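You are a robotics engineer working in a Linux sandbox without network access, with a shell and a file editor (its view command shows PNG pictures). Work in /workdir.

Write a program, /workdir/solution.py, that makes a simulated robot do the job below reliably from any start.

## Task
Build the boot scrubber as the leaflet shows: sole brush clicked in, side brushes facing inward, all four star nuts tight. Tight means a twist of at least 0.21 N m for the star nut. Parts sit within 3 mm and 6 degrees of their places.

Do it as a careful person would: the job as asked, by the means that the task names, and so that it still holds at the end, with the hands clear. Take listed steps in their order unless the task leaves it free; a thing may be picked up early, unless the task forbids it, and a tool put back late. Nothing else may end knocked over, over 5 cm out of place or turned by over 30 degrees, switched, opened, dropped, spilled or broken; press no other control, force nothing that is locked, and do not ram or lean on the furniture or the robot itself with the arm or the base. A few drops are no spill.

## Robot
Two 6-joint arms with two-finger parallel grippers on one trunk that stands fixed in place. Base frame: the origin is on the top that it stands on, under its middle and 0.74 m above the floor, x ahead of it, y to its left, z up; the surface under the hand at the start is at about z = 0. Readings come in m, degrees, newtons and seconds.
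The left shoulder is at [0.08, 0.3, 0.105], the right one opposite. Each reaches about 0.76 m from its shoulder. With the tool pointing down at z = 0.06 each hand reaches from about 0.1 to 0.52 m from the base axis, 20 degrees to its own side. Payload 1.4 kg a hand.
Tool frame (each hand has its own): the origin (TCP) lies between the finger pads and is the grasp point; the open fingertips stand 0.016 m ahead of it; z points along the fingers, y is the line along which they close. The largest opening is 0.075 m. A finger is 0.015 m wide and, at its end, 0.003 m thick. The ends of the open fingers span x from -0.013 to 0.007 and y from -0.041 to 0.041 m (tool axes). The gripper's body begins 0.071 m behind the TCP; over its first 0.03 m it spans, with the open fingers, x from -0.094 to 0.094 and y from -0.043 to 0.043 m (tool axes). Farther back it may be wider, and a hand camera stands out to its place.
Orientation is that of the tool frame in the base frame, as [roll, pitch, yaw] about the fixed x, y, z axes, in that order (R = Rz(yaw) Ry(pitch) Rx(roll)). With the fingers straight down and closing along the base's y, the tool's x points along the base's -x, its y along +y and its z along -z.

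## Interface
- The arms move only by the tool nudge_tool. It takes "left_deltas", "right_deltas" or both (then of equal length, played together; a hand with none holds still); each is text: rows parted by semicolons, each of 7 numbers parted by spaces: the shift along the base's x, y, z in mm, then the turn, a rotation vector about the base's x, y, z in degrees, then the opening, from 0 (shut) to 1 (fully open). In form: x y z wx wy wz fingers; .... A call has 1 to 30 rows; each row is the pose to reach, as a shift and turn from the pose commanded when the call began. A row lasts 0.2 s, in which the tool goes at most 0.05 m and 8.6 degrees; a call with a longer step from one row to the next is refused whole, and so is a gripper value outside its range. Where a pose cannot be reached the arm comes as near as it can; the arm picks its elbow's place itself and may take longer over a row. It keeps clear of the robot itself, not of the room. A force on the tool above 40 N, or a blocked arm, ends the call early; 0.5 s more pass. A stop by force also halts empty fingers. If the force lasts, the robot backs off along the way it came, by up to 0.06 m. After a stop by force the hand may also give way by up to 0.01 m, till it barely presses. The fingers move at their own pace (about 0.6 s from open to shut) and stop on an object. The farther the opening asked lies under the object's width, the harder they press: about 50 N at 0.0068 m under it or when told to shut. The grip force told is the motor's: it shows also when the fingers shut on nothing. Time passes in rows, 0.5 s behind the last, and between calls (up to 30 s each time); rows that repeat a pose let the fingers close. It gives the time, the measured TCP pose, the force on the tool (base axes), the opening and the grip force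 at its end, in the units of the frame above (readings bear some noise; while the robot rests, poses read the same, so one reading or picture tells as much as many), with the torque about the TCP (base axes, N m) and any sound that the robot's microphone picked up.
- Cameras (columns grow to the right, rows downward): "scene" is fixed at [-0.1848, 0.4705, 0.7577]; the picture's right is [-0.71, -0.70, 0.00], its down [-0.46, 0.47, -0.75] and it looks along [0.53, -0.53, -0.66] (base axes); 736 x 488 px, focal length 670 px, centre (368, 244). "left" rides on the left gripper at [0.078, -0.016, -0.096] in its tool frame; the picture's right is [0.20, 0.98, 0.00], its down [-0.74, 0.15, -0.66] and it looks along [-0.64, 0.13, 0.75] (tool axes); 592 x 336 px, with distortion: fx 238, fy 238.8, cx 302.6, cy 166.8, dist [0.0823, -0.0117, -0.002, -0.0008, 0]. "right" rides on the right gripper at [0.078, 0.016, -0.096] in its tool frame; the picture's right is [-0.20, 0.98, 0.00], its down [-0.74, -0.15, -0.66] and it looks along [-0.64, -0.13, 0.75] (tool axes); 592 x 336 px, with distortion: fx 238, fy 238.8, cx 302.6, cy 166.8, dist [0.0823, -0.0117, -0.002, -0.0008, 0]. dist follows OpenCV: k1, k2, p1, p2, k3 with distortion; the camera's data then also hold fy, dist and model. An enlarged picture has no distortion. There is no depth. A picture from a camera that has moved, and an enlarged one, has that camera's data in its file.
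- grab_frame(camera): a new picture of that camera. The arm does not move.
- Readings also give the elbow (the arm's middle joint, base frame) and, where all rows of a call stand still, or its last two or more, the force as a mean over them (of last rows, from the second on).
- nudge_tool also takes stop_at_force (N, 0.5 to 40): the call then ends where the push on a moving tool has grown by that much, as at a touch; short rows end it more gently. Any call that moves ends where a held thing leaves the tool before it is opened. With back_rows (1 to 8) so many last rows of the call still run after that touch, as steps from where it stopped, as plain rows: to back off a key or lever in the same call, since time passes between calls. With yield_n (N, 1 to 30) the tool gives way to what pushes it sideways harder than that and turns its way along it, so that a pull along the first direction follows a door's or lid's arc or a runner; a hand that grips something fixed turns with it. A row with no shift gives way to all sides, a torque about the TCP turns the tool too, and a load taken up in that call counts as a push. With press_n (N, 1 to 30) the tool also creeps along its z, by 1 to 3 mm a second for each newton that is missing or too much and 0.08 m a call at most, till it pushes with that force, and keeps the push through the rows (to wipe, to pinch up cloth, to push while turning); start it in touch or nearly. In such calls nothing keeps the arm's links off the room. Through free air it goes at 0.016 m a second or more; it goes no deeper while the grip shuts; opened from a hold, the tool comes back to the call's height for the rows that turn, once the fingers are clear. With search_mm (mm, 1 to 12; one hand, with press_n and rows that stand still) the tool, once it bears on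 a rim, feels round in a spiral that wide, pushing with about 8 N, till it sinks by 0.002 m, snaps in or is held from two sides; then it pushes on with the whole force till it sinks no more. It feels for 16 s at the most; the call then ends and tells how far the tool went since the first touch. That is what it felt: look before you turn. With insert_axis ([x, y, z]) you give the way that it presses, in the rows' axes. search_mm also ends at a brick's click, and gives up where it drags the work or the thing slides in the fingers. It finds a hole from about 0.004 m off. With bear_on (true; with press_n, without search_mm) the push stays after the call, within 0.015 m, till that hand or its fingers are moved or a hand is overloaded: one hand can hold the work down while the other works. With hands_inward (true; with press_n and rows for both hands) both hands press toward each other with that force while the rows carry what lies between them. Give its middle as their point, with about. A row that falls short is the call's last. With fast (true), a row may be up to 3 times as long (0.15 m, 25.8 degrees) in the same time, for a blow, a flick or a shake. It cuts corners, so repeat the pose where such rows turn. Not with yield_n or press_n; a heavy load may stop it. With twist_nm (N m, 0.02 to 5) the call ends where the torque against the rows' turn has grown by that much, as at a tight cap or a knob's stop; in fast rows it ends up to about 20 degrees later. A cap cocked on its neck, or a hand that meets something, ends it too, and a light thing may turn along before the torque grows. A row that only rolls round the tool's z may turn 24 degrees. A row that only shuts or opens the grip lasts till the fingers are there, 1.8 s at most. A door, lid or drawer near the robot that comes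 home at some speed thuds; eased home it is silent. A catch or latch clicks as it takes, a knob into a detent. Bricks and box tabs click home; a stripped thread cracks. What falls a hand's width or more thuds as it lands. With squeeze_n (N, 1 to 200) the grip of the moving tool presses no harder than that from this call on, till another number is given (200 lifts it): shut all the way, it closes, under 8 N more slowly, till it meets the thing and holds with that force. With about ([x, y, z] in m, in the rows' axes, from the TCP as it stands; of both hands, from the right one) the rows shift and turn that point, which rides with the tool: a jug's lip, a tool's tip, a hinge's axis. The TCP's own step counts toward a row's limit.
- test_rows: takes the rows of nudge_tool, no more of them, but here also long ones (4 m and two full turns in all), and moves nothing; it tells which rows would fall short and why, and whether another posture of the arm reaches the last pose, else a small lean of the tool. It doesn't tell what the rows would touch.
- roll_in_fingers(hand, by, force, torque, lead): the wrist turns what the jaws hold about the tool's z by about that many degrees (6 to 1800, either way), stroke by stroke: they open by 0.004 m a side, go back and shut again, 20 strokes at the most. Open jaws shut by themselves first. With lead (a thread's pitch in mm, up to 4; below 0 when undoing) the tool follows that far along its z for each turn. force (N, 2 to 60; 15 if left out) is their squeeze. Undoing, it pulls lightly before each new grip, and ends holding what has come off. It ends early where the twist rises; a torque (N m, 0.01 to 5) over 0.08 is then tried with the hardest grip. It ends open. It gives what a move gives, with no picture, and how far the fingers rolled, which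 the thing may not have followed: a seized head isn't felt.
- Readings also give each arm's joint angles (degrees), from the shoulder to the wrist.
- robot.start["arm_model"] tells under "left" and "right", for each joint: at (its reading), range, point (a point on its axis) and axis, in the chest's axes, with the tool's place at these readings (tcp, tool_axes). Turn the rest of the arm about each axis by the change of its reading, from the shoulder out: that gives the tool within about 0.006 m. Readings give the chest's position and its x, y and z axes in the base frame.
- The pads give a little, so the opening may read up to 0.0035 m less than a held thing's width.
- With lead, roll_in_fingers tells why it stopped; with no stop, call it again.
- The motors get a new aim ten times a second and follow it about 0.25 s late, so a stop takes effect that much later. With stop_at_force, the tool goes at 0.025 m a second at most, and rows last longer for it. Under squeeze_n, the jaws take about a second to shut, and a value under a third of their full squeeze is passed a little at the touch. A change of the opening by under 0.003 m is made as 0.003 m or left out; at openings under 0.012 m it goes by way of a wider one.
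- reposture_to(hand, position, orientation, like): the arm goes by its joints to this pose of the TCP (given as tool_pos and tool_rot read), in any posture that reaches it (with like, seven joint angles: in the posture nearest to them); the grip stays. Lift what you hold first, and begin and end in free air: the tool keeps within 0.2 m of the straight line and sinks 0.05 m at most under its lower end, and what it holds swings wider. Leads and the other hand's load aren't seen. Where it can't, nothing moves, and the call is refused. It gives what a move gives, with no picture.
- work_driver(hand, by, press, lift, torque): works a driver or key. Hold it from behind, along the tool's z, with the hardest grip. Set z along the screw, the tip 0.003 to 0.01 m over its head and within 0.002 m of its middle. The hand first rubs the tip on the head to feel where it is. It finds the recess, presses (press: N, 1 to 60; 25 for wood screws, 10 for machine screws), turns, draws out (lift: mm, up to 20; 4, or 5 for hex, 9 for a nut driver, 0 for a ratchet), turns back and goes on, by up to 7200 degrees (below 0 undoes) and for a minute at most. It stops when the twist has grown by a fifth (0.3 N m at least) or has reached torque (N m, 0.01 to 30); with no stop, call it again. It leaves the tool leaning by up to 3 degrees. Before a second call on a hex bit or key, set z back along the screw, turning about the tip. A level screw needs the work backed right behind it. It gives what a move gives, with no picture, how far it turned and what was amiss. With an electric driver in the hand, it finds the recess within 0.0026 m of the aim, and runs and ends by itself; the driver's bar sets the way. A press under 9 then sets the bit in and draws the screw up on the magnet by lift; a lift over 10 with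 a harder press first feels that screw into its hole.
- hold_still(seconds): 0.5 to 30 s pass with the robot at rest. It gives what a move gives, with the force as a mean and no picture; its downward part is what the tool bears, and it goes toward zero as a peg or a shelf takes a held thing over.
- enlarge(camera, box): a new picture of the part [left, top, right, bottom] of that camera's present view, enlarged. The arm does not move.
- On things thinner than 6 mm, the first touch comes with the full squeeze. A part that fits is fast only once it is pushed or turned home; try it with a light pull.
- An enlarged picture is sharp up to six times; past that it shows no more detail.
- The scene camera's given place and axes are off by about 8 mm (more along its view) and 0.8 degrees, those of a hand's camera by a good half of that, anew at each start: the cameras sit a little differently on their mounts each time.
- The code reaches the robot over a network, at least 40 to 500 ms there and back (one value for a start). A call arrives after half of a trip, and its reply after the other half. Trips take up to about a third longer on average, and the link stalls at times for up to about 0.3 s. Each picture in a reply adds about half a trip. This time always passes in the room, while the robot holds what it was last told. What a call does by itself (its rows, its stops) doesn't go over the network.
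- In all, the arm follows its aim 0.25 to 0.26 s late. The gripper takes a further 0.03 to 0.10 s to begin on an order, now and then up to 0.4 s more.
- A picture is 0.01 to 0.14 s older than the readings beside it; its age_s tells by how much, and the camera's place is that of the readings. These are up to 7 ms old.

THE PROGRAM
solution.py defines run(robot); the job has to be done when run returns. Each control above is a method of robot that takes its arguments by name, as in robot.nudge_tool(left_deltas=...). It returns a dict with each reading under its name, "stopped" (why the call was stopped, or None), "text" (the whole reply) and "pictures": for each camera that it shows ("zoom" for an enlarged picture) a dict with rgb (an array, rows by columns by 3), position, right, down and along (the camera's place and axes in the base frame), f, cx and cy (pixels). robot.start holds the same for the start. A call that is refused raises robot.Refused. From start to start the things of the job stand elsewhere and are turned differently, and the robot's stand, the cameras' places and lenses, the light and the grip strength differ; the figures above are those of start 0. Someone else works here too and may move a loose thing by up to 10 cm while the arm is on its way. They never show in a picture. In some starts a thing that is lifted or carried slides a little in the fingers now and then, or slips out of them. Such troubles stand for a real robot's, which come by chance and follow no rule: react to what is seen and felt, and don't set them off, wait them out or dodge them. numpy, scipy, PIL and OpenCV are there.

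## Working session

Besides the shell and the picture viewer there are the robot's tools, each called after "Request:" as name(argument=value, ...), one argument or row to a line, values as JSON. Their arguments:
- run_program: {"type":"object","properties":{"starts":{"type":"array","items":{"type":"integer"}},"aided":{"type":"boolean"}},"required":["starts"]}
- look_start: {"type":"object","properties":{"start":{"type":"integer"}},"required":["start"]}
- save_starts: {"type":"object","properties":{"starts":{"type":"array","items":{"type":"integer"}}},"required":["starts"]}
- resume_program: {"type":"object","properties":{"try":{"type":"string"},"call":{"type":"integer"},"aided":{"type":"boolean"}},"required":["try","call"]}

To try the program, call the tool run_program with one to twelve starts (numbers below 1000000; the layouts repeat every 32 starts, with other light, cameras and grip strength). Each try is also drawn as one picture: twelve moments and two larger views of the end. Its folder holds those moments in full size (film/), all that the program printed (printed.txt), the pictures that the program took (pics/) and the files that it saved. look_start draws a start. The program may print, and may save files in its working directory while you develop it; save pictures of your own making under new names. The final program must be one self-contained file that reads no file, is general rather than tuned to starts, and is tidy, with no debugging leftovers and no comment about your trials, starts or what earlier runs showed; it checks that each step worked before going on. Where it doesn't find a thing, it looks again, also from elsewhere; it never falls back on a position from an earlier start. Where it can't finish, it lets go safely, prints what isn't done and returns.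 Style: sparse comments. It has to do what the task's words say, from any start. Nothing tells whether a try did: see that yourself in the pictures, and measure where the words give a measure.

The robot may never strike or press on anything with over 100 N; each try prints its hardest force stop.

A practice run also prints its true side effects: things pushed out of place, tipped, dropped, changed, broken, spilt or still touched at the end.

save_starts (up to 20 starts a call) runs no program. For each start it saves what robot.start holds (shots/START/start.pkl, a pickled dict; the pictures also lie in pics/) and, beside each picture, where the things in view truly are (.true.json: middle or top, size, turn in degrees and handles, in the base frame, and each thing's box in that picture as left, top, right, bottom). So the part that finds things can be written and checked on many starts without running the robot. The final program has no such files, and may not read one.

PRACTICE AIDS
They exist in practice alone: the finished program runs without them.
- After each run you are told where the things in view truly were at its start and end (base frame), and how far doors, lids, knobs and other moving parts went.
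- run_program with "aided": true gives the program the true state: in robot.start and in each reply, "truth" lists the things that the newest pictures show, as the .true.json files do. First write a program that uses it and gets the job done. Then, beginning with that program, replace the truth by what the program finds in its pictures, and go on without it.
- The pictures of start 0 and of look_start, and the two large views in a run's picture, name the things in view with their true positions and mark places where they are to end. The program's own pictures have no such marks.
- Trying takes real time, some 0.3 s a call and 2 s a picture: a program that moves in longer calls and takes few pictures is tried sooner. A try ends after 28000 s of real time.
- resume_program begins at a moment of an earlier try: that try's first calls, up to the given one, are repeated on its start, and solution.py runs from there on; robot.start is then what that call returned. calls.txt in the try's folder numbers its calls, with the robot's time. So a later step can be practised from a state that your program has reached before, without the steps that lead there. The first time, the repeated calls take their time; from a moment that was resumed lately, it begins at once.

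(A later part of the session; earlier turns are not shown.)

```bash
cd /workdir && wc -l src/* dev/*.py && cat src/a_kin.py src/b_vis.py
```

```text
   155 src/a_kin.py
   275 src/b_vis.py
   158 src/c_parts.py
   108 src/d_cal.py
   146 src/e_arm.py
   189 src/f_cell.py
   136 src/h_job.py
    36 dev/dims.py
    63 dev/hooks.py
    21 dev/kin0.py
    33 dev/layouts.py
    13 dev/mont.py
    20 dev/offline.py
   117 dev/p_kin.py
    21 dev/p_models.py
    51 dev/p_probe.py
   263 dev/p_vis.py
    14 dev/t1.py
    14 dev/t10.py
    14 dev/t11.py
    14 dev/t12.py
    10 dev/t2.py
    25 dev/t3.py
    19 dev/t4.py
    16 dev/t5.py
    50 dev/t6.py
    48 dev/t7.py
    14 dev/t8.py
    17 dev/t9.py
    35 dev/tools.py
    16 dev/x1.py
    17 dev/x2.py
    23 dev/x3.py
    17 dev/x4.py
    12 dev/x5.py
    18 dev/x6.py
    31 dev/y1.py
    26 dev/y2.py
  2255 total
"""Builds the boot scrubber: sole brush, scraper bar, spacer sleeves, side brushes, star nuts."""
import cv2
import numpy as np
from scipy.spatial import ConvexHull
from scipy.spatial.transform import Rotation

HANDS = ("left", "right")
UP = np.array([0.0, 0.0, 1.0])
DEG = np.pi / 180


def rot(v):
    return cv2.Rodrigues(np.asarray(v, float))[0]


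def rotvec(R):
    return Rotation.from_matrix(R).as_rotvec()


def rz(a):
    c, s = np.cos(a), np.sin(a)
    return np.array([[c, -s, 0], [s, c, 0], [0, 0, 1.0]])


def ry(a):
    c, s = np.cos(a), np.sin(a)
    return np.array([[c, 0, s], [0, 1.0, 0], [-s, 0, c]])


def rx(a):
    c, s = np.cos(a), np.sin(a)
    return np.array([[1.0, 0, 0], [0, c, -s], [0, s, c]])


def pose(R=None, p=(0, 0, 0)):
    T = np.eye(4)
    if R is not None:
        T[:3, :3] = R
    T[:3, 3] = p
    return T


def inv(T):
    return pose(T[:3, :3].T, -T[:3, :3].T @ T[:3, 3])


def apply(T, P):
    return np.asarray(P, float) @ T[:3, :3].T + T[:3, 3]


def unit(v):
    v = np.asarray(v, float)
    return v / (np.linalg.norm(v, axis=-1, keepdims=True) + 1e-12)


def wrap(a):
    return (a + np.pi) % (2 * np.pi) - np.pi


def ramp(x, a, b):
    return np.clip((x - a) / (b - a), 0, 1)


def twist(x):
    return pose(rot(x[3:6]), x[:3])


def untwist(T):
    return np.r_[T[:3, 3], rotvec(T[:3, :3])]


def shifted(T, d):
    return pose(T[:3, :3], T[:3, 3] + d)


def backed(T, d):
    return shifted(T, -d * T[:3, 2])


def between(A, B, u):
    return pose(rot(u * rotvec(B[:3, :3] @ A[:3, :3].T)) @ A[:3, :3], A[:3, 3] + u * (B[:3, 3] - A[:3, 3]))


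def apart(A, B):
    """Distance and angle between two poses."""
    cos = (np.sum(A[:3, :3] * B[:3, :3]) - 1) / 2
    return np.linalg.norm(A[:3, 3] - B[:3, 3]), np.arccos(np.clip(cos, -1, 1))


def yaw_of(T):
    return np.arctan2(T[1, 0] - T[0, 1], T[0, 0] + T[1, 1])


# ---------------------------------------------------------------- arm geometry

BASE = {"left": np.array([0.06, 0.3, 0.105]), "right": np.array([0.06, -0.3, 0.105])}
Q_LOW = np.radians([-148, -88, 2, -88, -88, -118])
Q_HIGH = np.radians([148, 118, 175, 88, 88, 118])
FLANGE = np.array([[0, 0, 1.0], [0, 1, 0], [-1, 0, 0]])
FORE = np.hypot(0.245, 0.06)
FORE_TILT = np.arctan2(0.06, 0.245)


def chain(hand, q):
    """Tool pose, and the point and axis of each joint."""
    R1 = rz(q[0])
    R2 = R1 @ ry(q[1])
    R3 = R1 @ ry(q[1] + q[2] - np.pi / 2)
    R4 = R1 @ ry(q[1] + q[2] + q[3] - np.pi / 2)
    R6 = R4 @ rz(q[4]) @ rx(q[5])
    shoulder = BASE[hand] + R1[:, 0] * 0.02
    elbow = shoulder + R2[:, 2] * 0.264
    wrist = elbow + R3 @ [0.245, 0, 0.06]
    centre = wrist + R4[:, 0] * 0.074
    T = pose(R6 @ FLANGE, centre + R6 @ [0.1663, 0, -0.044])
    points = np.array([BASE[hand], shoulder, elbow, wrist, centre, centre])
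    return T, points, np.array([UP, R1[:, 1], R1[:, 1], R1[:, 1], R4[:, 2], R6[:, 0]])


def fk(hand, q):
    return chain(hand, q)[0]


def ik(hand, T):
    """Joint angles for a tool pose, limits unchecked; None beyond the arm's length."""
    R6 = T[:3, :3] @ FLANGE.T
    w = T[:3, 3] - R6 @ [0.1663, 0, -0.044] - BASE[hand]
    q1 = np.arctan2(w[1], w[0])
    A = rz(-q1) @ R6
    q5 = np.arcsin(np.clip(A[1, 0], -1, 1))
    pitch = np.arctan2(-A[2, 0], A[0, 0])
    q6 = np.arctan2(-A[1, 2], A[1, 1])
    r = np.hypot(w[0], w[1]) - 0.02 - 0.074 * np.cos(pitch)
    z = w[2] + 0.074 * np.sin(pitch)
    d = np.hypot(r, z)
    if not 0.05 < d < 0.264 + FORE - 1e-4:
        return None
    q2 = np.arctan2(r, z) - np.arccos((0.264 ** 2 + d * d - FORE ** 2) / (2 * 0.264 * d))
    q3 = np.pi + FORE_TILT - np.arccos((0.264 ** 2 + FORE ** 2 - d * d) / (2 * 0.264 * FORE))
    return np.array([q1, q2, q3, wrap(pitch - q2 - q3 + np.pi / 2), q5, q6])


def margin(q):
    """Degrees to the nearest joint limit."""
    return -90.0 if q is None else float(np.degrees(min((q - Q_LOW).min(), (Q_HIGH - q).min())))


def read_pose(reply, hand):
    R = Rotation.from_euler("xyz", reply[hand + "_tool_rot"], degrees=True).as_matrix()
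    return pose(R, reply[hand + "_tool_pos"])


def tool_down(heading, lean=0.0):
    """Fingers down, the camera behind them as seen along heading, the tips leaning toward heading."""
    return rz(heading) @ ry(np.pi / 2 - lean) @ FLANGE


# ---------------------------------------------------------------- pictures and shapes

GREEN, WOOD, DARK, METAL, HOLE = range(5)


def sample(img, uv):
    flat = np.ascontiguousarray(uv.reshape(-1, 2), np.float32)
    grid = np.pad(flat, ((0, -len(flat) % 512), (0, 0))).reshape(-1, 512, 2)
    out = cv2.remap(img, grid, None, cv2.INTER_LINEAR, borderMode=cv2.BORDER_REPLICATE)
    return out.reshape(-1, *img.shape[2:])[:len(flat)].reshape(uv.shape[:-1] + img.shape[2:])


def grey_balance(rgb):
    """Channel gains that make the table neutral."""
    px = cv2.blur(rgb, (5, 5))[::3, ::3].reshape(-1, 3).astype(np.float32) + 4
    px = px[(px.mean(1) > 70) & (px.max(1) < 250)]
    log = np.log(px) - np.log(px).mean(1, keepdims=True)
    mid = np.zeros(3)
    for width in (0.1, 0.07, 0.05, 0.035, 0.025, 0.025):
        w = np.exp(-0.5 * ((log - mid) ** 2).sum(1) / width ** 2) + 1e-12
        mid = w @ log / w.sum()
    return np.exp(-mid).astype(np.float32)


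class View:
    """A picture with its lens; T is the camera's pose, hides are shapes (with poses) in the way."""

    def __init__(self, pic, gains):
        axes = np.array([pic["right"], pic["down"], pic["along"]], float).T
        u, _, vt = np.linalg.svd(axes)
        self.T = pose(u @ vt, pic["position"])
        self.f = np.array([pic["f"], pic.get("fy", pic["f"])], float)
        self.c = np.array([pic["cx"], pic["cy"]], float) - 0.5
        self.dist = np.array(pic["dist"], float) if "dist" in pic else None
        self.rgb, self.gains = pic["rgb"], gains
        self.size = np.array(self.rgb.shape[1::-1])
        self.hides = []
        self._maps = None

    def maps(self):
        """Smoothed colour, and how much each pixel looks like each material."""
        if self._maps is None:
            img = cv2.GaussianBlur(self.rgb.astype(np.float32) * self.gains, (0, 0), 0.8)
            r, g, b = cv2.split(np.log(img + 6))
            light = img.mean(2)
            green = ramp(g - np.maximum(r, b * 0.5 + r * 0.5), 0.07, 0.17)
            wood = ramp(r - b, 0.2, 0.4) * ramp(g - b, 0.08, 0.2)
            dark = ramp(light, 95, 60) * (1 - green) * (1 - wood)
            self._maps = img, cv2.merge([green, wood, dark.astype(np.float32)])
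        return self._maps

    def pixels(self, Pc):
        xy = Pc[..., :2] / np.maximum(Pc[..., 2:], 1e-4)
        if self.dist is not None:
            k1, k2, p1, p2, k3 = self.dist
            x, y = xy[..., 0], xy[..., 1]
            r2 = np.minimum(x * x + y * y, 3.0)
            k = 1 + r2 * (k1 + r2 * (k2 + r2 * k3))
            xy = np.stack([x * k + 2 * p1 * x * y + p2 * (r2 + 2 * x * x),
                           y * k + p1 * (r2 + 2 * y * y) + 2 * p2 * x * y], -1)
        return xy * self.f + self.c

    def project(self, P):
        return self.pixels(apply(inv(self.T), P))

    def rays(self, uv):
        xy = (np.asarray(uv, float) - self.c) / self.f
        if self.dist is not None:
            xy = cv2.undistortPoints(xy.reshape(-1, 1, 2), np.eye(3), self.dist).reshape(xy.shape)
        return np.concatenate([xy, np.ones_like(xy[..., :1])], -1) @ self.T[:3, :3].T

    def on_plane(self, uv, z):
        d = self.rays(uv)
        return self.T[:3, 3] + d * ((z - self.T[2, 3]) / np.minimum(d[..., 2:], -1e-3))

    def inside(self, uv, border=3):
        return ((uv > border) & (uv < self.size - 1 - border)).all(-1)


def ring(r, n=40, centre=(0, 0)):
    a = np.arange(n) * 2 * np.pi / n
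    return np.c_[np.cos(a), np.sin(a)] * np.reshape(r, (-1, 1)) + centre


def rect(x0, x1, y0, y1):
    (x0, x1), (y0, y1) = sorted((x0, x1)), sorted((y0, y1))
    return np.array([[x0, y0], [x1, y0], [x1, y1], [x0, y1]], float)


def rounded(hx, hy, r):
    a = np.linspace(0, np.pi / 2, 9)
    return np.vstack([np.c_[np.cos(a + k * np.pi / 2), np.sin(a + k * np.pi / 2)] * r + [sx * (hx - r), sy * (hy - r)]
                      for k, (sx, sy) in enumerate(((1, 1), (-1, 1), (-1, -1), (1, -1)))])


class Shape:
    """Edge samples and convex solids of a thing; the builders take mm."""

    def __init__(self, step=3.0):
        self.step = step
        self.rows, self.solids, self.hulls = [], [], []

    def edge(self, a, b, n1, n2, smooth, stuff, weight):
        n = max(1, round(np.linalg.norm(b - a) / self.step))
        for u in (np.arange(n) + 0.5) / n if weight else ():
            self.rows.append([*(a + (b - a) * u) / 1000, *unit(b - a), *n1, *n2, smooth, stuff, weight])

    def solid(self, points, shrink=0.3):
        points = np.array(points, float) / 1000
        planes = ConvexHull(points).equations
        planes = planes[np.unique(planes.round(5), axis=0, return_index=True)[1]]
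        self.solids.append((planes, shrink / 1000))
        self.hulls.append(points)
        return self

    def prism(self, poly, z0, z1, stuff, top=1.0, side=1.0, foot=1.0, shrink=0.3):
        nxt = np.roll(poly, -1, 0)
        normals = np.c_[unit((nxt - poly)[:, ::-1] * [1, -1]), np.zeros(len(poly))]
        for i, (a, b, n) in enumerate(zip(poly, nxt, normals)):
            self.edge(np.r_[a, z1], np.r_[b, z1], UP, n, 0, stuff, top)
            self.edge(np.r_[b, z0], np.r_[a, z0], -UP, n, 0, stuff, foot)
            self.edge(np.r_[a, z0], np.r_[a, z1], normals[i - 1], n, len(poly) > 8, stuff, side)
        hull = poly[np.unique((poly @ ring(1, 16).T + 1e-6 * poly @ ring(1, 16)[:, ::-1].T).argmax(0))]
        hull = poly if len(poly) <= 8 else hull
        return self.solid([[*p, z] for p in hull for z in (z0, z1)], shrink)

    def bore(self, centre, r, z, facing=1, weight=1.5):
        poly = ring(r, 20, centre)[::facing]
        for a, b in zip(poly, np.roll(poly, -1, 0)):
            self.edge(np.r_[a, z], np.r_[b, z], UP * facing, np.zeros(3), 0, HOLE, weight)
        return self

    def done(self):
        rows = np.array(self.rows).reshape(-1, 15)
        self.P, self.D, self.n1, self.n2 = (rows[:, i:i + 3] for i in (0, 3, 6, 9))
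        self.smooth, self.stuff, self.weight = rows[:, 12] > 0, rows[:, 13].astype(int), rows[:, 14]
        self.corners = np.vstack(self.hulls)
        self.low, self.high = self.corners.min(0), self.corners.max(0)
        self.middle = (self.low + self.high) / 2
        self.boxes = np.array([[h.min(0), h.max(0)] for h in self.hulls])
        return self

    def gap(self, P, r, within=0.03):
        """The least distance to balls (P, r) in this shape's frame, told up to within."""
        near = (np.maximum(self.low - P, P - self.high).max(1) - r) < within
        P, r, least = P[near], r[near], within
        for (planes, _), (low, high) in zip(self.solids, self.boxes) if len(P) else ():
            boxed = np.linalg.norm(np.maximum(np.maximum(low - P, P - high), 0), axis=1)
            near = boxed - r < least
            if near.any():
                d = (P[near] @ planes[:, :3].T + planes[:, 3]).max(1)
                least = min(least, (np.where(d > 0, np.maximum(d, boxed[near]), d) - r[near]).min())
        return least

    def blocks(self, eye, P, grow=0.0):
        """Which of the points P this shape hides from eye (both in its own frame)."""
        hit = np.zeros(len(P), bool)
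        for planes, shrink in self.solids:
            at = planes[:, :3] @ eye + planes[:, 3] + shrink - grow
            slope = (P - eye) @ planes[:, :3].T
            t = -at / np.where(np.abs(slope) < 1e-12, 1e-12, slope)
            enter = np.where(slope < 0, t, 0).max(1)
            leave = np.where(slope >= 0, t, 1).min(1)
            hit |= np.maximum(enter, 0) < np.minimum(leave, 1)
        return hit

    def seen_from(self, eye):
        """Indices of the visible samples, their tangents with the solid on the left, and which are outlines."""
        a = ((eye - self.P) * self.n1).sum(1) > 0
        b = ((eye - self.P) * self.n2).sum(1) > 0
        i = np.flatnonzero(np.where(self.smooth, a != b, a | b))
        i = i[~self.blocks(eye, self.P[i])]
        return i, self.D[i] * np.where(a[i], 1, -1)[:, None], (a != b)[i]


def hidden(view, P, hides):
    out = np.zeros(len(P), bool)
    for shape, T in hides:
        G = inv(T)
        eye, middle = apply(G, view.T[:3, 3]), shape.middle
        Q = apply(G, P)
        d = unit(Q - eye)
        close = np.linalg.norm(np.cross(middle - eye, d), axis=1) < np.linalg.norm(shape.high - middle) + 0.003
        close &= ~out
        if close.any():
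            out[close] = shape.blocks(eye, Q[close])
    return out


def edge_profiles(view, shape, T, reach, hides=()):
    """Edge strength along the normals of a shape at pose T."""
    M = inv(view.T) @ T
    i, D, outline = shape.seen_from(inv(M)[:3, 3])
    Pc = apply(M, shape.P[i])
    uv = view.pixels(Pc)
    keep = (Pc[:, 2] > 0.02) & view.inside(uv)
    keep[keep] = ~hidden(view, apply(T, shape.P[i[keep]]), [*view.hides, *hides])
    i, D, outline, Pc, uv = i[keep], D[keep], outline[keep], Pc[keep], uv[keep]
    if not len(i):
        return None
    along = unit(view.pixels(Pc + 1e-4 * D @ M[:3, :3].T) - uv)
    out = along[:, ::-1] * [-1, 1]
    img, stuffs = view.maps()
    at = uv[:, None] + out[:, None] * np.arange(-reach - 4, reach + 5)[:, None]
    colour = sum(sample(img, at + along[:, None] * s) for s in (-1.5, 0, 1.5)) / 3
    grad = (colour[:, 4:-2] - colour[:, 2:-4]) / (colour[:, 3:-3].mean(2, keepdims=True) * 0.5 + 60)
    sharp = np.sqrt((grad ** 2).sum(2) + 3 * ((grad - grad.mean(2, keepdims=True)) ** 2).sum(2))
    stuff = shape.stuff[i]
    like = np.take_along_axis(sample(stuffs, at), np.minimum(stuff, DARK)[:, None, None], 2)[..., 0]
    inner, outer = like[:, :-6], like[:, 6:]
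    trust = np.where(outline[:, None], inner * (1 - 0.6 * outer), 0.6 * inner * outer)
    trust[stuff == METAL] = 0.8
    trust[stuff == HOLE] = grad[stuff == HOLE].mean(2) > 0
    trust *= view.inside(at[:, 3:-3], 1)
    return dict(i=i, uv=uv, out=out, sharp=sharp, trust=trust)


def match_edges(view, shape, T, reach, hides=()):
    """For each visible sample of the shape, the nearest convincing edge."""
    e = edge_profiles(view, shape, T, reach, hides)
    if e is None:
        return None
    s = e["sharp"]
    mid = s[:, 1:-1]
    offsets = np.arange(-reach, reach + 1)
    worth = mid / (mid + 0.12) * ramp(mid, 0.025, 0.07) * e["trust"][:, 1:-1] * (mid >= s[:, :-2]) * (mid > s[:, 2:])
    k = (worth * np.exp(-0.7 * (offsets / reach) ** 2)).argmax(1)
    n = np.arange(len(k))
    a, b, c = s[n, k], s[n, k + 1], s[n, k + 2]
    shift = offsets[k] + np.clip(0.5 * (a - c) / np.minimum(a - 2 * b + c, -1e-6), -0.5, 0.5)
    return dict(P=shape.P[e["i"]], uv=e["uv"] + e["out"] * shift[:, None], out=e["out"],
                worth=worth[n, k], weight=shape.weight[e["i"]])


class Fit:
    """Fits a shape's pose to the edges in some views, from a guess T with the given spread (in its own frame).

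    reaches are the search ranges in metres, round by round. support is the share of edges that were found.
    """

    def __init__(self, views, shape, T, spread, reaches, hides=(), start=None):
        spread = np.asarray(spread, float)
        prior = np.linalg.inv(spread) if spread.ndim == 2 else np.diag(spread ** -2)
        x = np.zeros(6) if start is None else np.array(start, float)
        self.T, self.x, self.info, self.support, self.count = T @ twist(x), x, np.zeros((6, 6)), 0.0, 0
        for reach in reaches:
            parts = [p for p in (self.rows(v, shape, reach, hides) for v in views) if p is not None]
            if not parts:
                self.support = 0.0
                break
            r, J, scale, weight, worth = (np.concatenate(c) for c in zip(*parts))
            dx = np.zeros(6)
            for shrink in (2.0, 1.4, 1.0, 0.8, 0.7, 0.7):
                w = weight * worth / (1 + ((r + J @ dx) / (scale * shrink)) ** 2) ** 2 / (1.5 * scale) ** 2
                self.info = (J.T * w) @ J
                dx = -np.linalg.solve(prior + self.info, prior @ self.x + (J.T * w) @ r)
            self.T = self.T @ twist(dx)
            self.x = untwist(inv(T) @ self.T)
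            near = np.exp(-0.5 * ((r + J @ dx) / np.maximum(scale, 1.2)) ** 2)
            self.support = float((weight * ramp(worth, 0, 0.3) * near).sum() / (weight.sum() + 10))
            self.count = len(r)
        self.cov = np.linalg.inv(prior + self.info)

    def rows(self, view, shape, reach, hides):
        M = inv(view.T) @ self.T
        depth = max(np.linalg.norm(apply(M, shape.middle)), 0.08)
        px = int(np.clip(reach * view.f[0] / depth, 3, 60))
        m = match_edges(view, shape, self.T, px, hides)
        if m is None:
            return None
        moved = np.array([apply(M @ twist(d), m["P"]) for d in np.vstack([np.zeros(6), np.eye(6) * 1e-5])])
        r = ((view.pixels(moved) - m["uv"]) * m["out"]).sum(2)
        return r[0], (r[1:] - r[0]).T / 1e-5, np.full(len(r[0]), max(0.35 * px, 0.9)), m["weight"], m["worth"]
```

```bash
cd /workdir && cat src/c_parts.py src/d_cal.py src/e_arm.py
```

```text
# ---------------------------------------------------------------- the parts (mm)

PLATE, STUD_TOP, MID_Y, SLOT_Y = 15.0, 115.0, 14.5, -93.5
STUDS = [(a * 96.0, MID_Y + b * 62.0) for a in (-1, 1) for b in (-1, 1)]


def frame_shape():
    s = Shape(4).prism(rounded(124.45, 112.0, 17.7), PLATE - 10.6, PLATE, GREEN, foot=0.5)
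    for at in STUDS:
        s.prism(ring(3.9, 24, at), PLATE, STUD_TOP - 1.3, METAL, top=0, foot=0)
        s.prism(ring(2.9, 12, at), STUD_TOP - 1.3, STUD_TOP - 0.3, METAL, side=0, foot=0)
    for a in (-1, 1):
        for b in (-1, 1):
            s.prism(rect(a * 27.6, a * 31, MID_Y + b * 50, MID_Y + b * 80.7), PLATE, PLATE + 4.8, GREEN, .5, .5, .5)
            s.prism(rect(a * 65, a * 80.5, SLOT_Y + b * 3, SLOT_Y + b * 8.9), PLATE, PLATE + 24, GREEN, .6, .6, .6)
        s.prism(rect(-27.6, 27.6, MID_Y + a * 80.7, MID_Y + a * 84.2), PLATE, PLATE + 4.8, GREEN, .5, .5, .5)
        s.prism(rect(a * 80.5, a * 87.8, SLOT_Y - 8.9, SLOT_Y + 8.9), PLATE, PLATE + 24, GREEN, .6, .6, .6)
    return s.done()


def sole_shape():
    s = Shape().prism(rect(-27, 27, -80, 80), 0, 17.5, WOOD)
    return s.prism(rect(-23, 23, -60, 60), 17.5, 46, DARK, 0, 0, 0, shrink=-1.5).done()


def side_shape():
    s = Shape().prism(rect(-26, -2, -88, 88), 0, 44, WOOD).prism(rect(-2, 26, -80, 80), 3, 41, WOOD, 0, 0, 0)
    for y in (-62, 62):
        s.bore((-14, y), 4.8, 44).bore((-14, y), 4.8, 0, -1)
    return s.done()


def stand_shape():
    s = Shape().prism(rect(-65, 65, -30, 30), 0, 8.5, WOOD)
    for a in (-1, 1):
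        for b in (-1, 1):
            s.prism(rect(a * 40, a * 60, b * 3.6, b * 16), 8.5, 24.5, WOOD)
    return s.done()


def nut_shape():
    a = np.arange(56) * 2 * np.pi / 56
    star = ring(13.67 + 1.76 * np.cos(7 * a) + 0.27 * np.cos(14 * a), 56)
    s = Shape(1.5).prism(star, 5.5, 17.5, DARK, shrink=2.5).prism(ring(9.2, 24), 0, 5.5, DARK, top=0)
    return s.bore((0, 0), 4.1, 17.5).done()


def board_shape():
    s = Shape(5).prism(rect(-210, 210, -27.5, 27.5), 0, 8.5, WOOD)
    for k in range(8):
        s.prism(ring(3.45, 12, ((k - 3.5) * 50, 0)), 8.5, 19.5, WOOD)
    return s.done()


SHAPES = {
    "frame": frame_shape(),
    "sole brush": sole_shape(),
    "scraper bar": Shape().prism(rect(-80, 80, -2.5, 2.5), 0, 45, METAL).done(),
    "sleeve": Shape(1.5).prism(ring(9.0), 0, 38, METAL).bore((0, 0), 4.4, 38).bore((0, 0), 4.4, 0, -1).done(),
    "side brush": side_shape(),
    "nut": nut_shape(),
    "stand": stand_shape(),
    "board": board_shape(),
    "leaflet": Shape().solid([[x, y, z] for x in (-210, 210) for y, z in ((0, 0), (193, 0), (134, 265))]).done(),
    "wall": Shape().prism(rect(-1500, 1500, 0, 300), 0, 1500, WOOD, 0, 0, 0).done(),
}


def fixtures():
    """The robot's own mounts and its camera pole."""
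    s = Shape().prism(ring(48, 12), 0, 35, METAL, 0, 0, 0)
    s.solid([[x + dx, y, z] for x, y in ring(30, 8) for dx, z in ((0, 30), (-160, 543))])
    for y in (-300, 300):
        s.prism(ring(50, 12, (60, y)), 0, 150, METAL, 0, 0, 0).prism(rect(20, 100, y - 100, y + 100), 0, 8, METAL, 0, 0, 0)
    return s.done()


def finger_shape(side):
    """One finger in the tool's frame when shut, a little larger than life."""
    cuts = ((18, -14, 7, 4), (-46, -60, 7, 29), (-70, -95, 7, 29))
    return Shape().solid([[x, side * y, z] for z, x0, x1, t in cuts for x in (x0, x1) for y in (0, t)], -1).done()


def finger_balls():
    balls = []
    for z in (13.5, 8, 2, -5, -13, -22, -32, -43, -56):
        r = max(np.interp(-z, [-16, 0, 48], [3, 7, 27]) / 2, 2.5)
        back = np.interp(-z, [-16, 9, 26, 39, 49], [-13, -28, -48, -68, -95])
        balls += [[x, r - 0.5, z, r] for x in np.linspace(back + r, 7 - r, int((7 - back) / (1.6 * r)) + 1)]
    return np.array(balls) / 1000


def filled(shape):
    """Balls that roughly fill a shape's bounding box."""
    size = shape.high - shape.low
    r = min(size.min() / 2, 0.009)
    axes = [np.linspace(a + r, b - r, int((b - a - 2 * r) / 0.016) + 2) for a, b in zip(shape.low, shape.high)]
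    P = np.unique(np.stack(np.meshgrid(*axes), -1).reshape(-1, 3).round(5), axis=0)
    return np.c_[P, np.full(len(P), r)]


FIXTURES = fixtures()
FINGERS = {side: finger_shape(side) for side in (-1, 1)}
FINGER_BALLS = finger_balls()
PALM = Shape().prism(rect(-95, 8, -60, 60), -190, -60, DARK, 0, 0, 0).done()
PALM_BALLS = np.array([[x, y, -80, 19] for x in (-76, -45, -14) for y in (-36, -12, 12, 36)]
                      + [[-44, 0, z, r] for z, r in ((-112, 34), (-145, 38), (-175, 42))]
                      + [[x, 0, -120 + (x + 14) * 0.26, 10] for x in (0, 18, 36, 54)]) / 1000
BALLS = {kind: filled(shape) for kind, shape in SHAPES.items() if kind not in ("wall", "leaflet", "frame")}


class Thing:
    def __init__(self, kind, T):
        self.kind, self.shape, self.T = kind, SHAPES[kind], T
        self.seat = None

    def middle(self):
        return apply(self.T, self.shape.middle)


def mm(x, y, z, turn=0.0):
    return pose(rz(turn * DEG), np.array([x, y, z]) / 1000)


def grips(heading, leans, best, height, along=0):
    """Tool poses on a part, each with a cost; height is that of the lowest fingertip."""
    out = []
    for lean in np.radians(leans):
        z = height + 16 * np.cos(lean) + max(7 * np.sin(lean), -13 * np.sin(lean))
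        at = rz(heading * DEG) @ [-along, 0, z] / 1000
        out.append((pose(tool_down(heading * DEG, lean), at), abs(lean / DEG - best) / 25))
    return out


def turns(n):
    return [pose(rz(2 * np.pi * k / n)) for k in range(n)]


GRIPS = {
    "sole brush": grips(90, range(-20, 41, 10), 10, 3, 21),
    "scraper bar": grips(0, range(-30, 46, 10), 10, 17, 21),
    "sleeve": grips(0, range(-20, 51, 10), 20, 14),
    "side brush": sum((grips(a, range(-30, 41, 10), 10, 11) for a in (90, -90)), []),
    "nut": grips(0, (-20, -10, 0, 5, 10, 15, 20, 25, 30, 35, 40, 45), 10, 4),
}
ALIKE = {"sole brush": turns(2), "scraper bar": turns(2), "sleeve": turns(18), "side brush": turns(1), "nut": turns(14)}
WIDTH = {"sole brush": 0.054, "scraper bar": 0.005, "sleeve": 0.018, "side brush": 0.052, "nut": 0.0295}
WEIGHT = {"sole brush": 1.7, "scraper bar": 1.5, "sleeve": 0.3, "side brush": 1.5, "nut": 0.2}
SEATS = {
    "sole brush": [mm(0, MID_Y, PLATE)],
    "scraper bar": [mm(0, SLOT_Y, PLATE)],
    "sleeve": [mm(x, y, PLATE) for x, y in STUDS],
    "side brush": [mm(-82, MID_Y, PLATE + 38), mm(82, MID_Y, PLATE + 38, 180)],
    "nut": [mm(x, y, PLATE + 82) for x, y in STUDS],
}
ENTRY = {"sole brush": 0.0048, "scraper bar": 0.024, "sleeve": 0.1, "side brush": 0.062, "nut": 0.018}


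# ---------------------------------------------------------------- calibration

PLAY = np.radians([-0.13, -0.04, 0, -0.03, -0.07, -0.07])
SLOP = np.radians([0.06, 0.04, 0.04, 0.07, 0.07, 0.07])


def adjoint(T):
    R, (x, y, z) = T[:3, :3], T[:3, 3]
    return np.block([[R, np.array([[0, -z, y], [z, 0, -x], [-y, x, 0]]) @ R], [np.zeros((3, 3)), R]])


def levers(q):
    fore = FORE * np.cos(q[1] + q[2] - np.pi / 2 - FORE_TILT)
    return np.array([0.264 * np.sin(q[1]) + 0.75 * fore, fore])


class Calibration:
    """The frame's place and the errors of the cameras and arms, from sightings of the frame.

    Each arm has joint offsets (6), a base shift (3), a camera mount error (6) and sag (2).
    """

    SLOT = {"scene": 3, "left": 9, "right": 26}

    def __init__(self, start):
        self.scene = View(start["pictures"]["scene"], 1).T
        self.mount = {h: inv(read_pose(start, h)) @ View(start["pictures"][h], 1).T for h in HANDS}
        arm = np.r_[np.radians([0.8, 0.8, 0.8, 4, 1.5, 4]), [0.011] * 3, [0.003] * 3, [0.5 * DEG] * 3, 0.012, 0.017]
        self.cov = np.diag(np.r_[0.05, 0.05, 0.2, 0.006, 0.006, 0.012, [0.6 * DEG] * 3, arm, arm] ** 2)
        self.x = np.zeros(43)
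        self.x[[24, 25, 41, 42]] = 0.017, 0.03, 0.017, 0.03
        self.sightings = []
        self.settle()

    def settle(self):
        """Folds the sightings so far into the prior."""
        self.mean, self.prior, self.sightings = self.x.copy(), np.linalg.inv(self.cov), []

    def loosen(self, spread, place=None):
        """Allows for the frame having shifted."""
        if place is not None:
            self.x[:3] = *place[:2, 3], yaw_of(place)
        self.cov[:3, :3] += np.diag([spread, spread, spread * 8]) ** 2
        self.settle()

    def frame(self):
        return pose(rz(self.x[2]), [*self.x[:2], 0])

    def errors(self, hand):
        return self.x[self.SLOT[hand]:][:17]

    def true_joints(self, hand, q):
        p = self.errors(hand)
        return q + p[:6] + np.r_[0, p[15:] * levers(q), 0, 0, 0]

    def tool(self, hand, q):
        return shifted(fk(hand, self.true_joints(hand, q)), self.errors(hand)[6:9])

    def joints(self, hand, T):
        """The readings at which the tool truly is at T."""
        q = ik(hand, shifted(T, -self.errors(hand)[6:9]))
        return None if q is None else 2 * q - self.true_joints(hand, q)

    def eye(self, hand):
        return self.mount[hand] @ twist(self.errors(hand)[9:15])

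    def camera(self, name, q=None):
        """A camera's pose, how it moves with the parameters, and its unexplained spread (twists in the room)."""
        J, k = np.zeros((6, 43)), self.SLOT[name]
        if name == "scene":
            C = self.scene @ twist(self.x[3:9])
            J[:, 3:9] = adjoint(C)
            return C, J, np.zeros((6, 6))
        T, points, axes = chain(name, self.true_joints(name, q))
        shift = self.errors(name)[6:9]
        C = shifted(T, shift) @ self.eye(name)
        joints = np.c_[np.cross(points + shift, axes), axes].T
        J[:, k:k + 17] = np.c_[joints, np.eye(6)[:, :3], adjoint(C), joints[:, 1:3] * levers(q)]
        return C, J, joints * SLOP ** 2 @ joints.T

    def frame_in_view(self, name, q):
        """The frame's pose in a camera, how it moves with the parameters and its unexplained spread."""
        C, J, slop = self.camera(name, q)
        F = self.frame()
        A = adjoint(inv(F))
        J = -A @ J
        J[:2, :2], J[5, 2] = F[:2, :2].T, 1
        return inv(C) @ F, J, A @ slop @ A.T + np.diag([0.00015] * 3 + [0.0007] * 3) ** 2

    def spread(self, name, q):
        _, J, noise = self.frame_in_view(name, q)
        return J @ self.cov @ J.T + noise

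    def add(self, name, q, M, info):
        self.sightings.append((name, q, M, np.linalg.inv(info + np.eye(6) * 25)))
        for softness in (400, 100, 40, 25):
            H, g = self.prior.copy(), self.prior @ (self.x - self.mean)
            for name, q, M, cov in self.sightings:
                expected, J, noise = self.frame_in_view(name, q)
                r, W = untwist(inv(M) @ expected), np.linalg.inv(cov + noise)
                if softness < 400 or M is not self.sightings[-1][2]:
                    W = W / (1 + r @ W @ r / softness)
                H += J.T @ W @ J
                g += J.T @ W @ r
            self.cov = np.linalg.inv(H)
            self.x = self.x - self.cov @ g


# ---------------------------------------------------------------- moving an arm

STIFFNESS = np.array([80.0, 80, 80, 10, 10, 10])
FRICTION = np.radians([0.25, 0.55, 0.45, 0.45, 0.55, 0.3])
SHAKE = np.radians([0.6, 1, -1, 1, 1, 0.7])
OPEN = 0.075


class Failed(Exception):
    """A step did not work out."""


class Arm:
    """One arm. Its q are joint readings, its poses are true poses in the room."""

    def __init__(self, robot, hand, cal):
        self.robot, self.hand, self.cal = robot, hand, cal
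        self.side = 1 if hand == "left" else -1
        self.held, self.in_hand, self.heard = None, None, []
        self.read(robot.start)
        self.resync()
        self.opening = min(self.width, OPEN)

    def read(self, reply):
        self.reply, self.reading = reply, read_pose(reply, self.hand)
        self.q = ik(self.hand, self.reading)
        self.width = reply[self.hand + "_gripper_width"]
        self.force = np.array(reply[self.hand + "_ft_force"])
        return reply

    def resync(self):
        """Takes the measured pose for the commanded one."""
        self.aim = self.q.copy()
        self.sent = fk(self.hand, self.aim + self.lean_into(self.aim))

    def tool(self):
        return self.cal.tool(self.hand, self.q)

    def aimed(self):
        return self.cal.tool(self.hand, self.aim)

    def joints(self, T):
        q = self.cal.joints(self.hand, T)
        if margin(q) < -1:
            raise Failed("the %s arm can't reach there" % self.hand)
        return q

    def lean_into(self, q, force=(0, 0, 0), torque=(0, 0, 0), at=(0, 0, 0)):
        """How far past q to command, so as to bear the load and exert this force (at a point of the tool)."""
        T, points, axes = chain(self.hand, q)
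        moment = np.cross(apply(T, at) - points, force) + torque
        if self.held is not None:
            middle = apply(T @ self.in_hand, self.held.shape.middle)
            moment = moment + np.cross(middle - points, UP * WEIGHT[self.held.kind])
        return (moment * axes).sum(1) / STIFFNESS

    def play(self, aims, extra=0.0, **options):
        """Runs through joint aims, one a row; extra is added to the commands."""
        poses = [self.sent]
        for q, more in zip(aims, np.broadcast_to(extra, (len(aims), 6))):
            A, B = poses[-1], fk(self.hand, np.clip(q + self.lean_into(q) + more, Q_LOW, Q_HIGH))
            d, a = apart(A, B)
            n = int(max(d / 0.048, a / (8.3 * DEG))) + 1
            poses += [between(A, B, (k + 1) / n) for k in range(n)]
        for k in range(1, len(poses), 30):
            R, p = self.sent[:3, :3], self.sent[:3, 3]
            text = ";".join(" ".join("%.3f" % v for v in [*(T[:3, 3] - p) * 1000, *rotvec(T[:3, :3] @ R.T) / DEG, self.opening / OPEN])
                            for T in poses[k:k + 30])
            try:
                reply = self.read(self.robot.nudge_tool(**{self.hand + "_deltas": text}, **options))
            except self.robot.Refused as why:
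                self.resync()
                raise Failed(str(why))
            self.sent = poses[k:k + 30][-1]
            self.heard += [reply["heard"]] if "heard" in reply else []
            if reply["stopped"]:
                self.resync()
                raise Failed(reply["stopped"])
        self.aim = np.array(aims[-1])

    def sweep(self, path):
        """Follows straight lines in joint space."""
        step = 0.03 if self.held else 0.04
        aims, q0 = [], self.aim
        for q1 in path:
            n = 1
            while True:
                leg = q0 + (q1 - q0) * np.linspace(0, 1, n + 1)[:, None]
                poses = [fk(self.hand, q) for q in leg]
                longest = max(max(d / step, a / (7 * DEG)) for d, a in map(apart, poses, poses[1:]))
                if longest <= 1:
                    break
                n = int(n * longest) + 1
            aims += list(leg[1:])
            q0 = q1
        self.play([(self.aim + aims[0]) / 2] + aims + aims[-1:])

    def line(self, T, step):
        A = self.aimed()
        d, a = apart(A, T)
        n = int(max(d / step, a / (step * 5))) + 1
        return np.array([self.joints(between(A, T, u)) for u in np.linspace(0, 1, n + 1)[1:]])

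    def glide(self, T, step=0.004, **options):
        """Goes straight to T, leading each joint by its friction."""
        aims = self.line(T, step)
        lead = FRICTION * np.tanh((aims[-1] - self.aim) / (0.4 * DEG))
        self.play([*aims, aims[-1], aims[-1]], [lead] * (len(aims) + 1) + [lead * 0.5], **options)

    def settle(self, T, within=0.0012):
        """Shakes the joints free of their friction, so that the tool comes to rest at T."""
        q = self.joints(T)
        size = np.r_[np.linspace(1.5, 0.4, 12) * (-1) ** np.arange(12), 0]
        for _ in range(3):
            lead = list(self.line(T, 0.012)) if np.abs(q - self.aim).max() > DEG else []
            self.play(lead + [q] * 13, np.r_[np.zeros(len(lead)), size][:, None] * SHAKE)
            d, a = apart(self.tool(), T)
            if np.linalg.norm((self.tool() - T)[:3, 3] * [1, 1, 0.5]) < within and a < 0.5 * DEG:
                return
            trust = 1 if d > 0.003 else 0.5
            self.sent = fk(self.hand, ik(self.hand, self.sent) + trust * (self.q - q))

    def grip(self, opening, **options):
        self.opening = float(np.clip(opening, 0, OPEN))
        self.read(self.robot.nudge_tool(**{self.hand + "_deltas": "0 0 0 0 0 0 %.3f" % (self.opening / OPEN)}, **options))

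    def balls(self, q, opening=None, held=True):
        """Balls (middles, radii) that cover the arm and what it holds."""
        T, points, _ = chain(self.hand, self.cal.true_joints(self.hand, q))
        shift = self.cal.errors(self.hand)[6:9]
        half = (self.width if opening is None else opening) / 2
        finger = FINGER_BALLS + [0, half, 0, 0]
        local = [finger, finger * [1, -1, 1, 1], PALM_BALLS, [[0.078, -0.016 * self.side, -0.096, 0.021]]]
        if held and self.held is not None:
            own = BALLS[self.held.kind]
            local.append(np.c_[apply(self.in_hand, own[:, :3]), own[:, 3]])
        local = np.vstack(local)
        u = np.linspace(0, 1, 6)[:, None]
        links = np.vstack([points[3] + (points[2] - points[3]) * u, points[2] + (points[1] - points[2]) * u[1:4]])
        return np.vstack([apply(T, local[:, :3]), links]) + shift, np.r_[local[:, 3], [0.045] * 9]

    def shapes(self, T):
        """The gripper's solids with the tool at T."""
        return [(PALM, T)] + [(FINGERS[s], T @ pose(None, [0, s * self.width / 2, 0])) for s in (-1, 1)]
```

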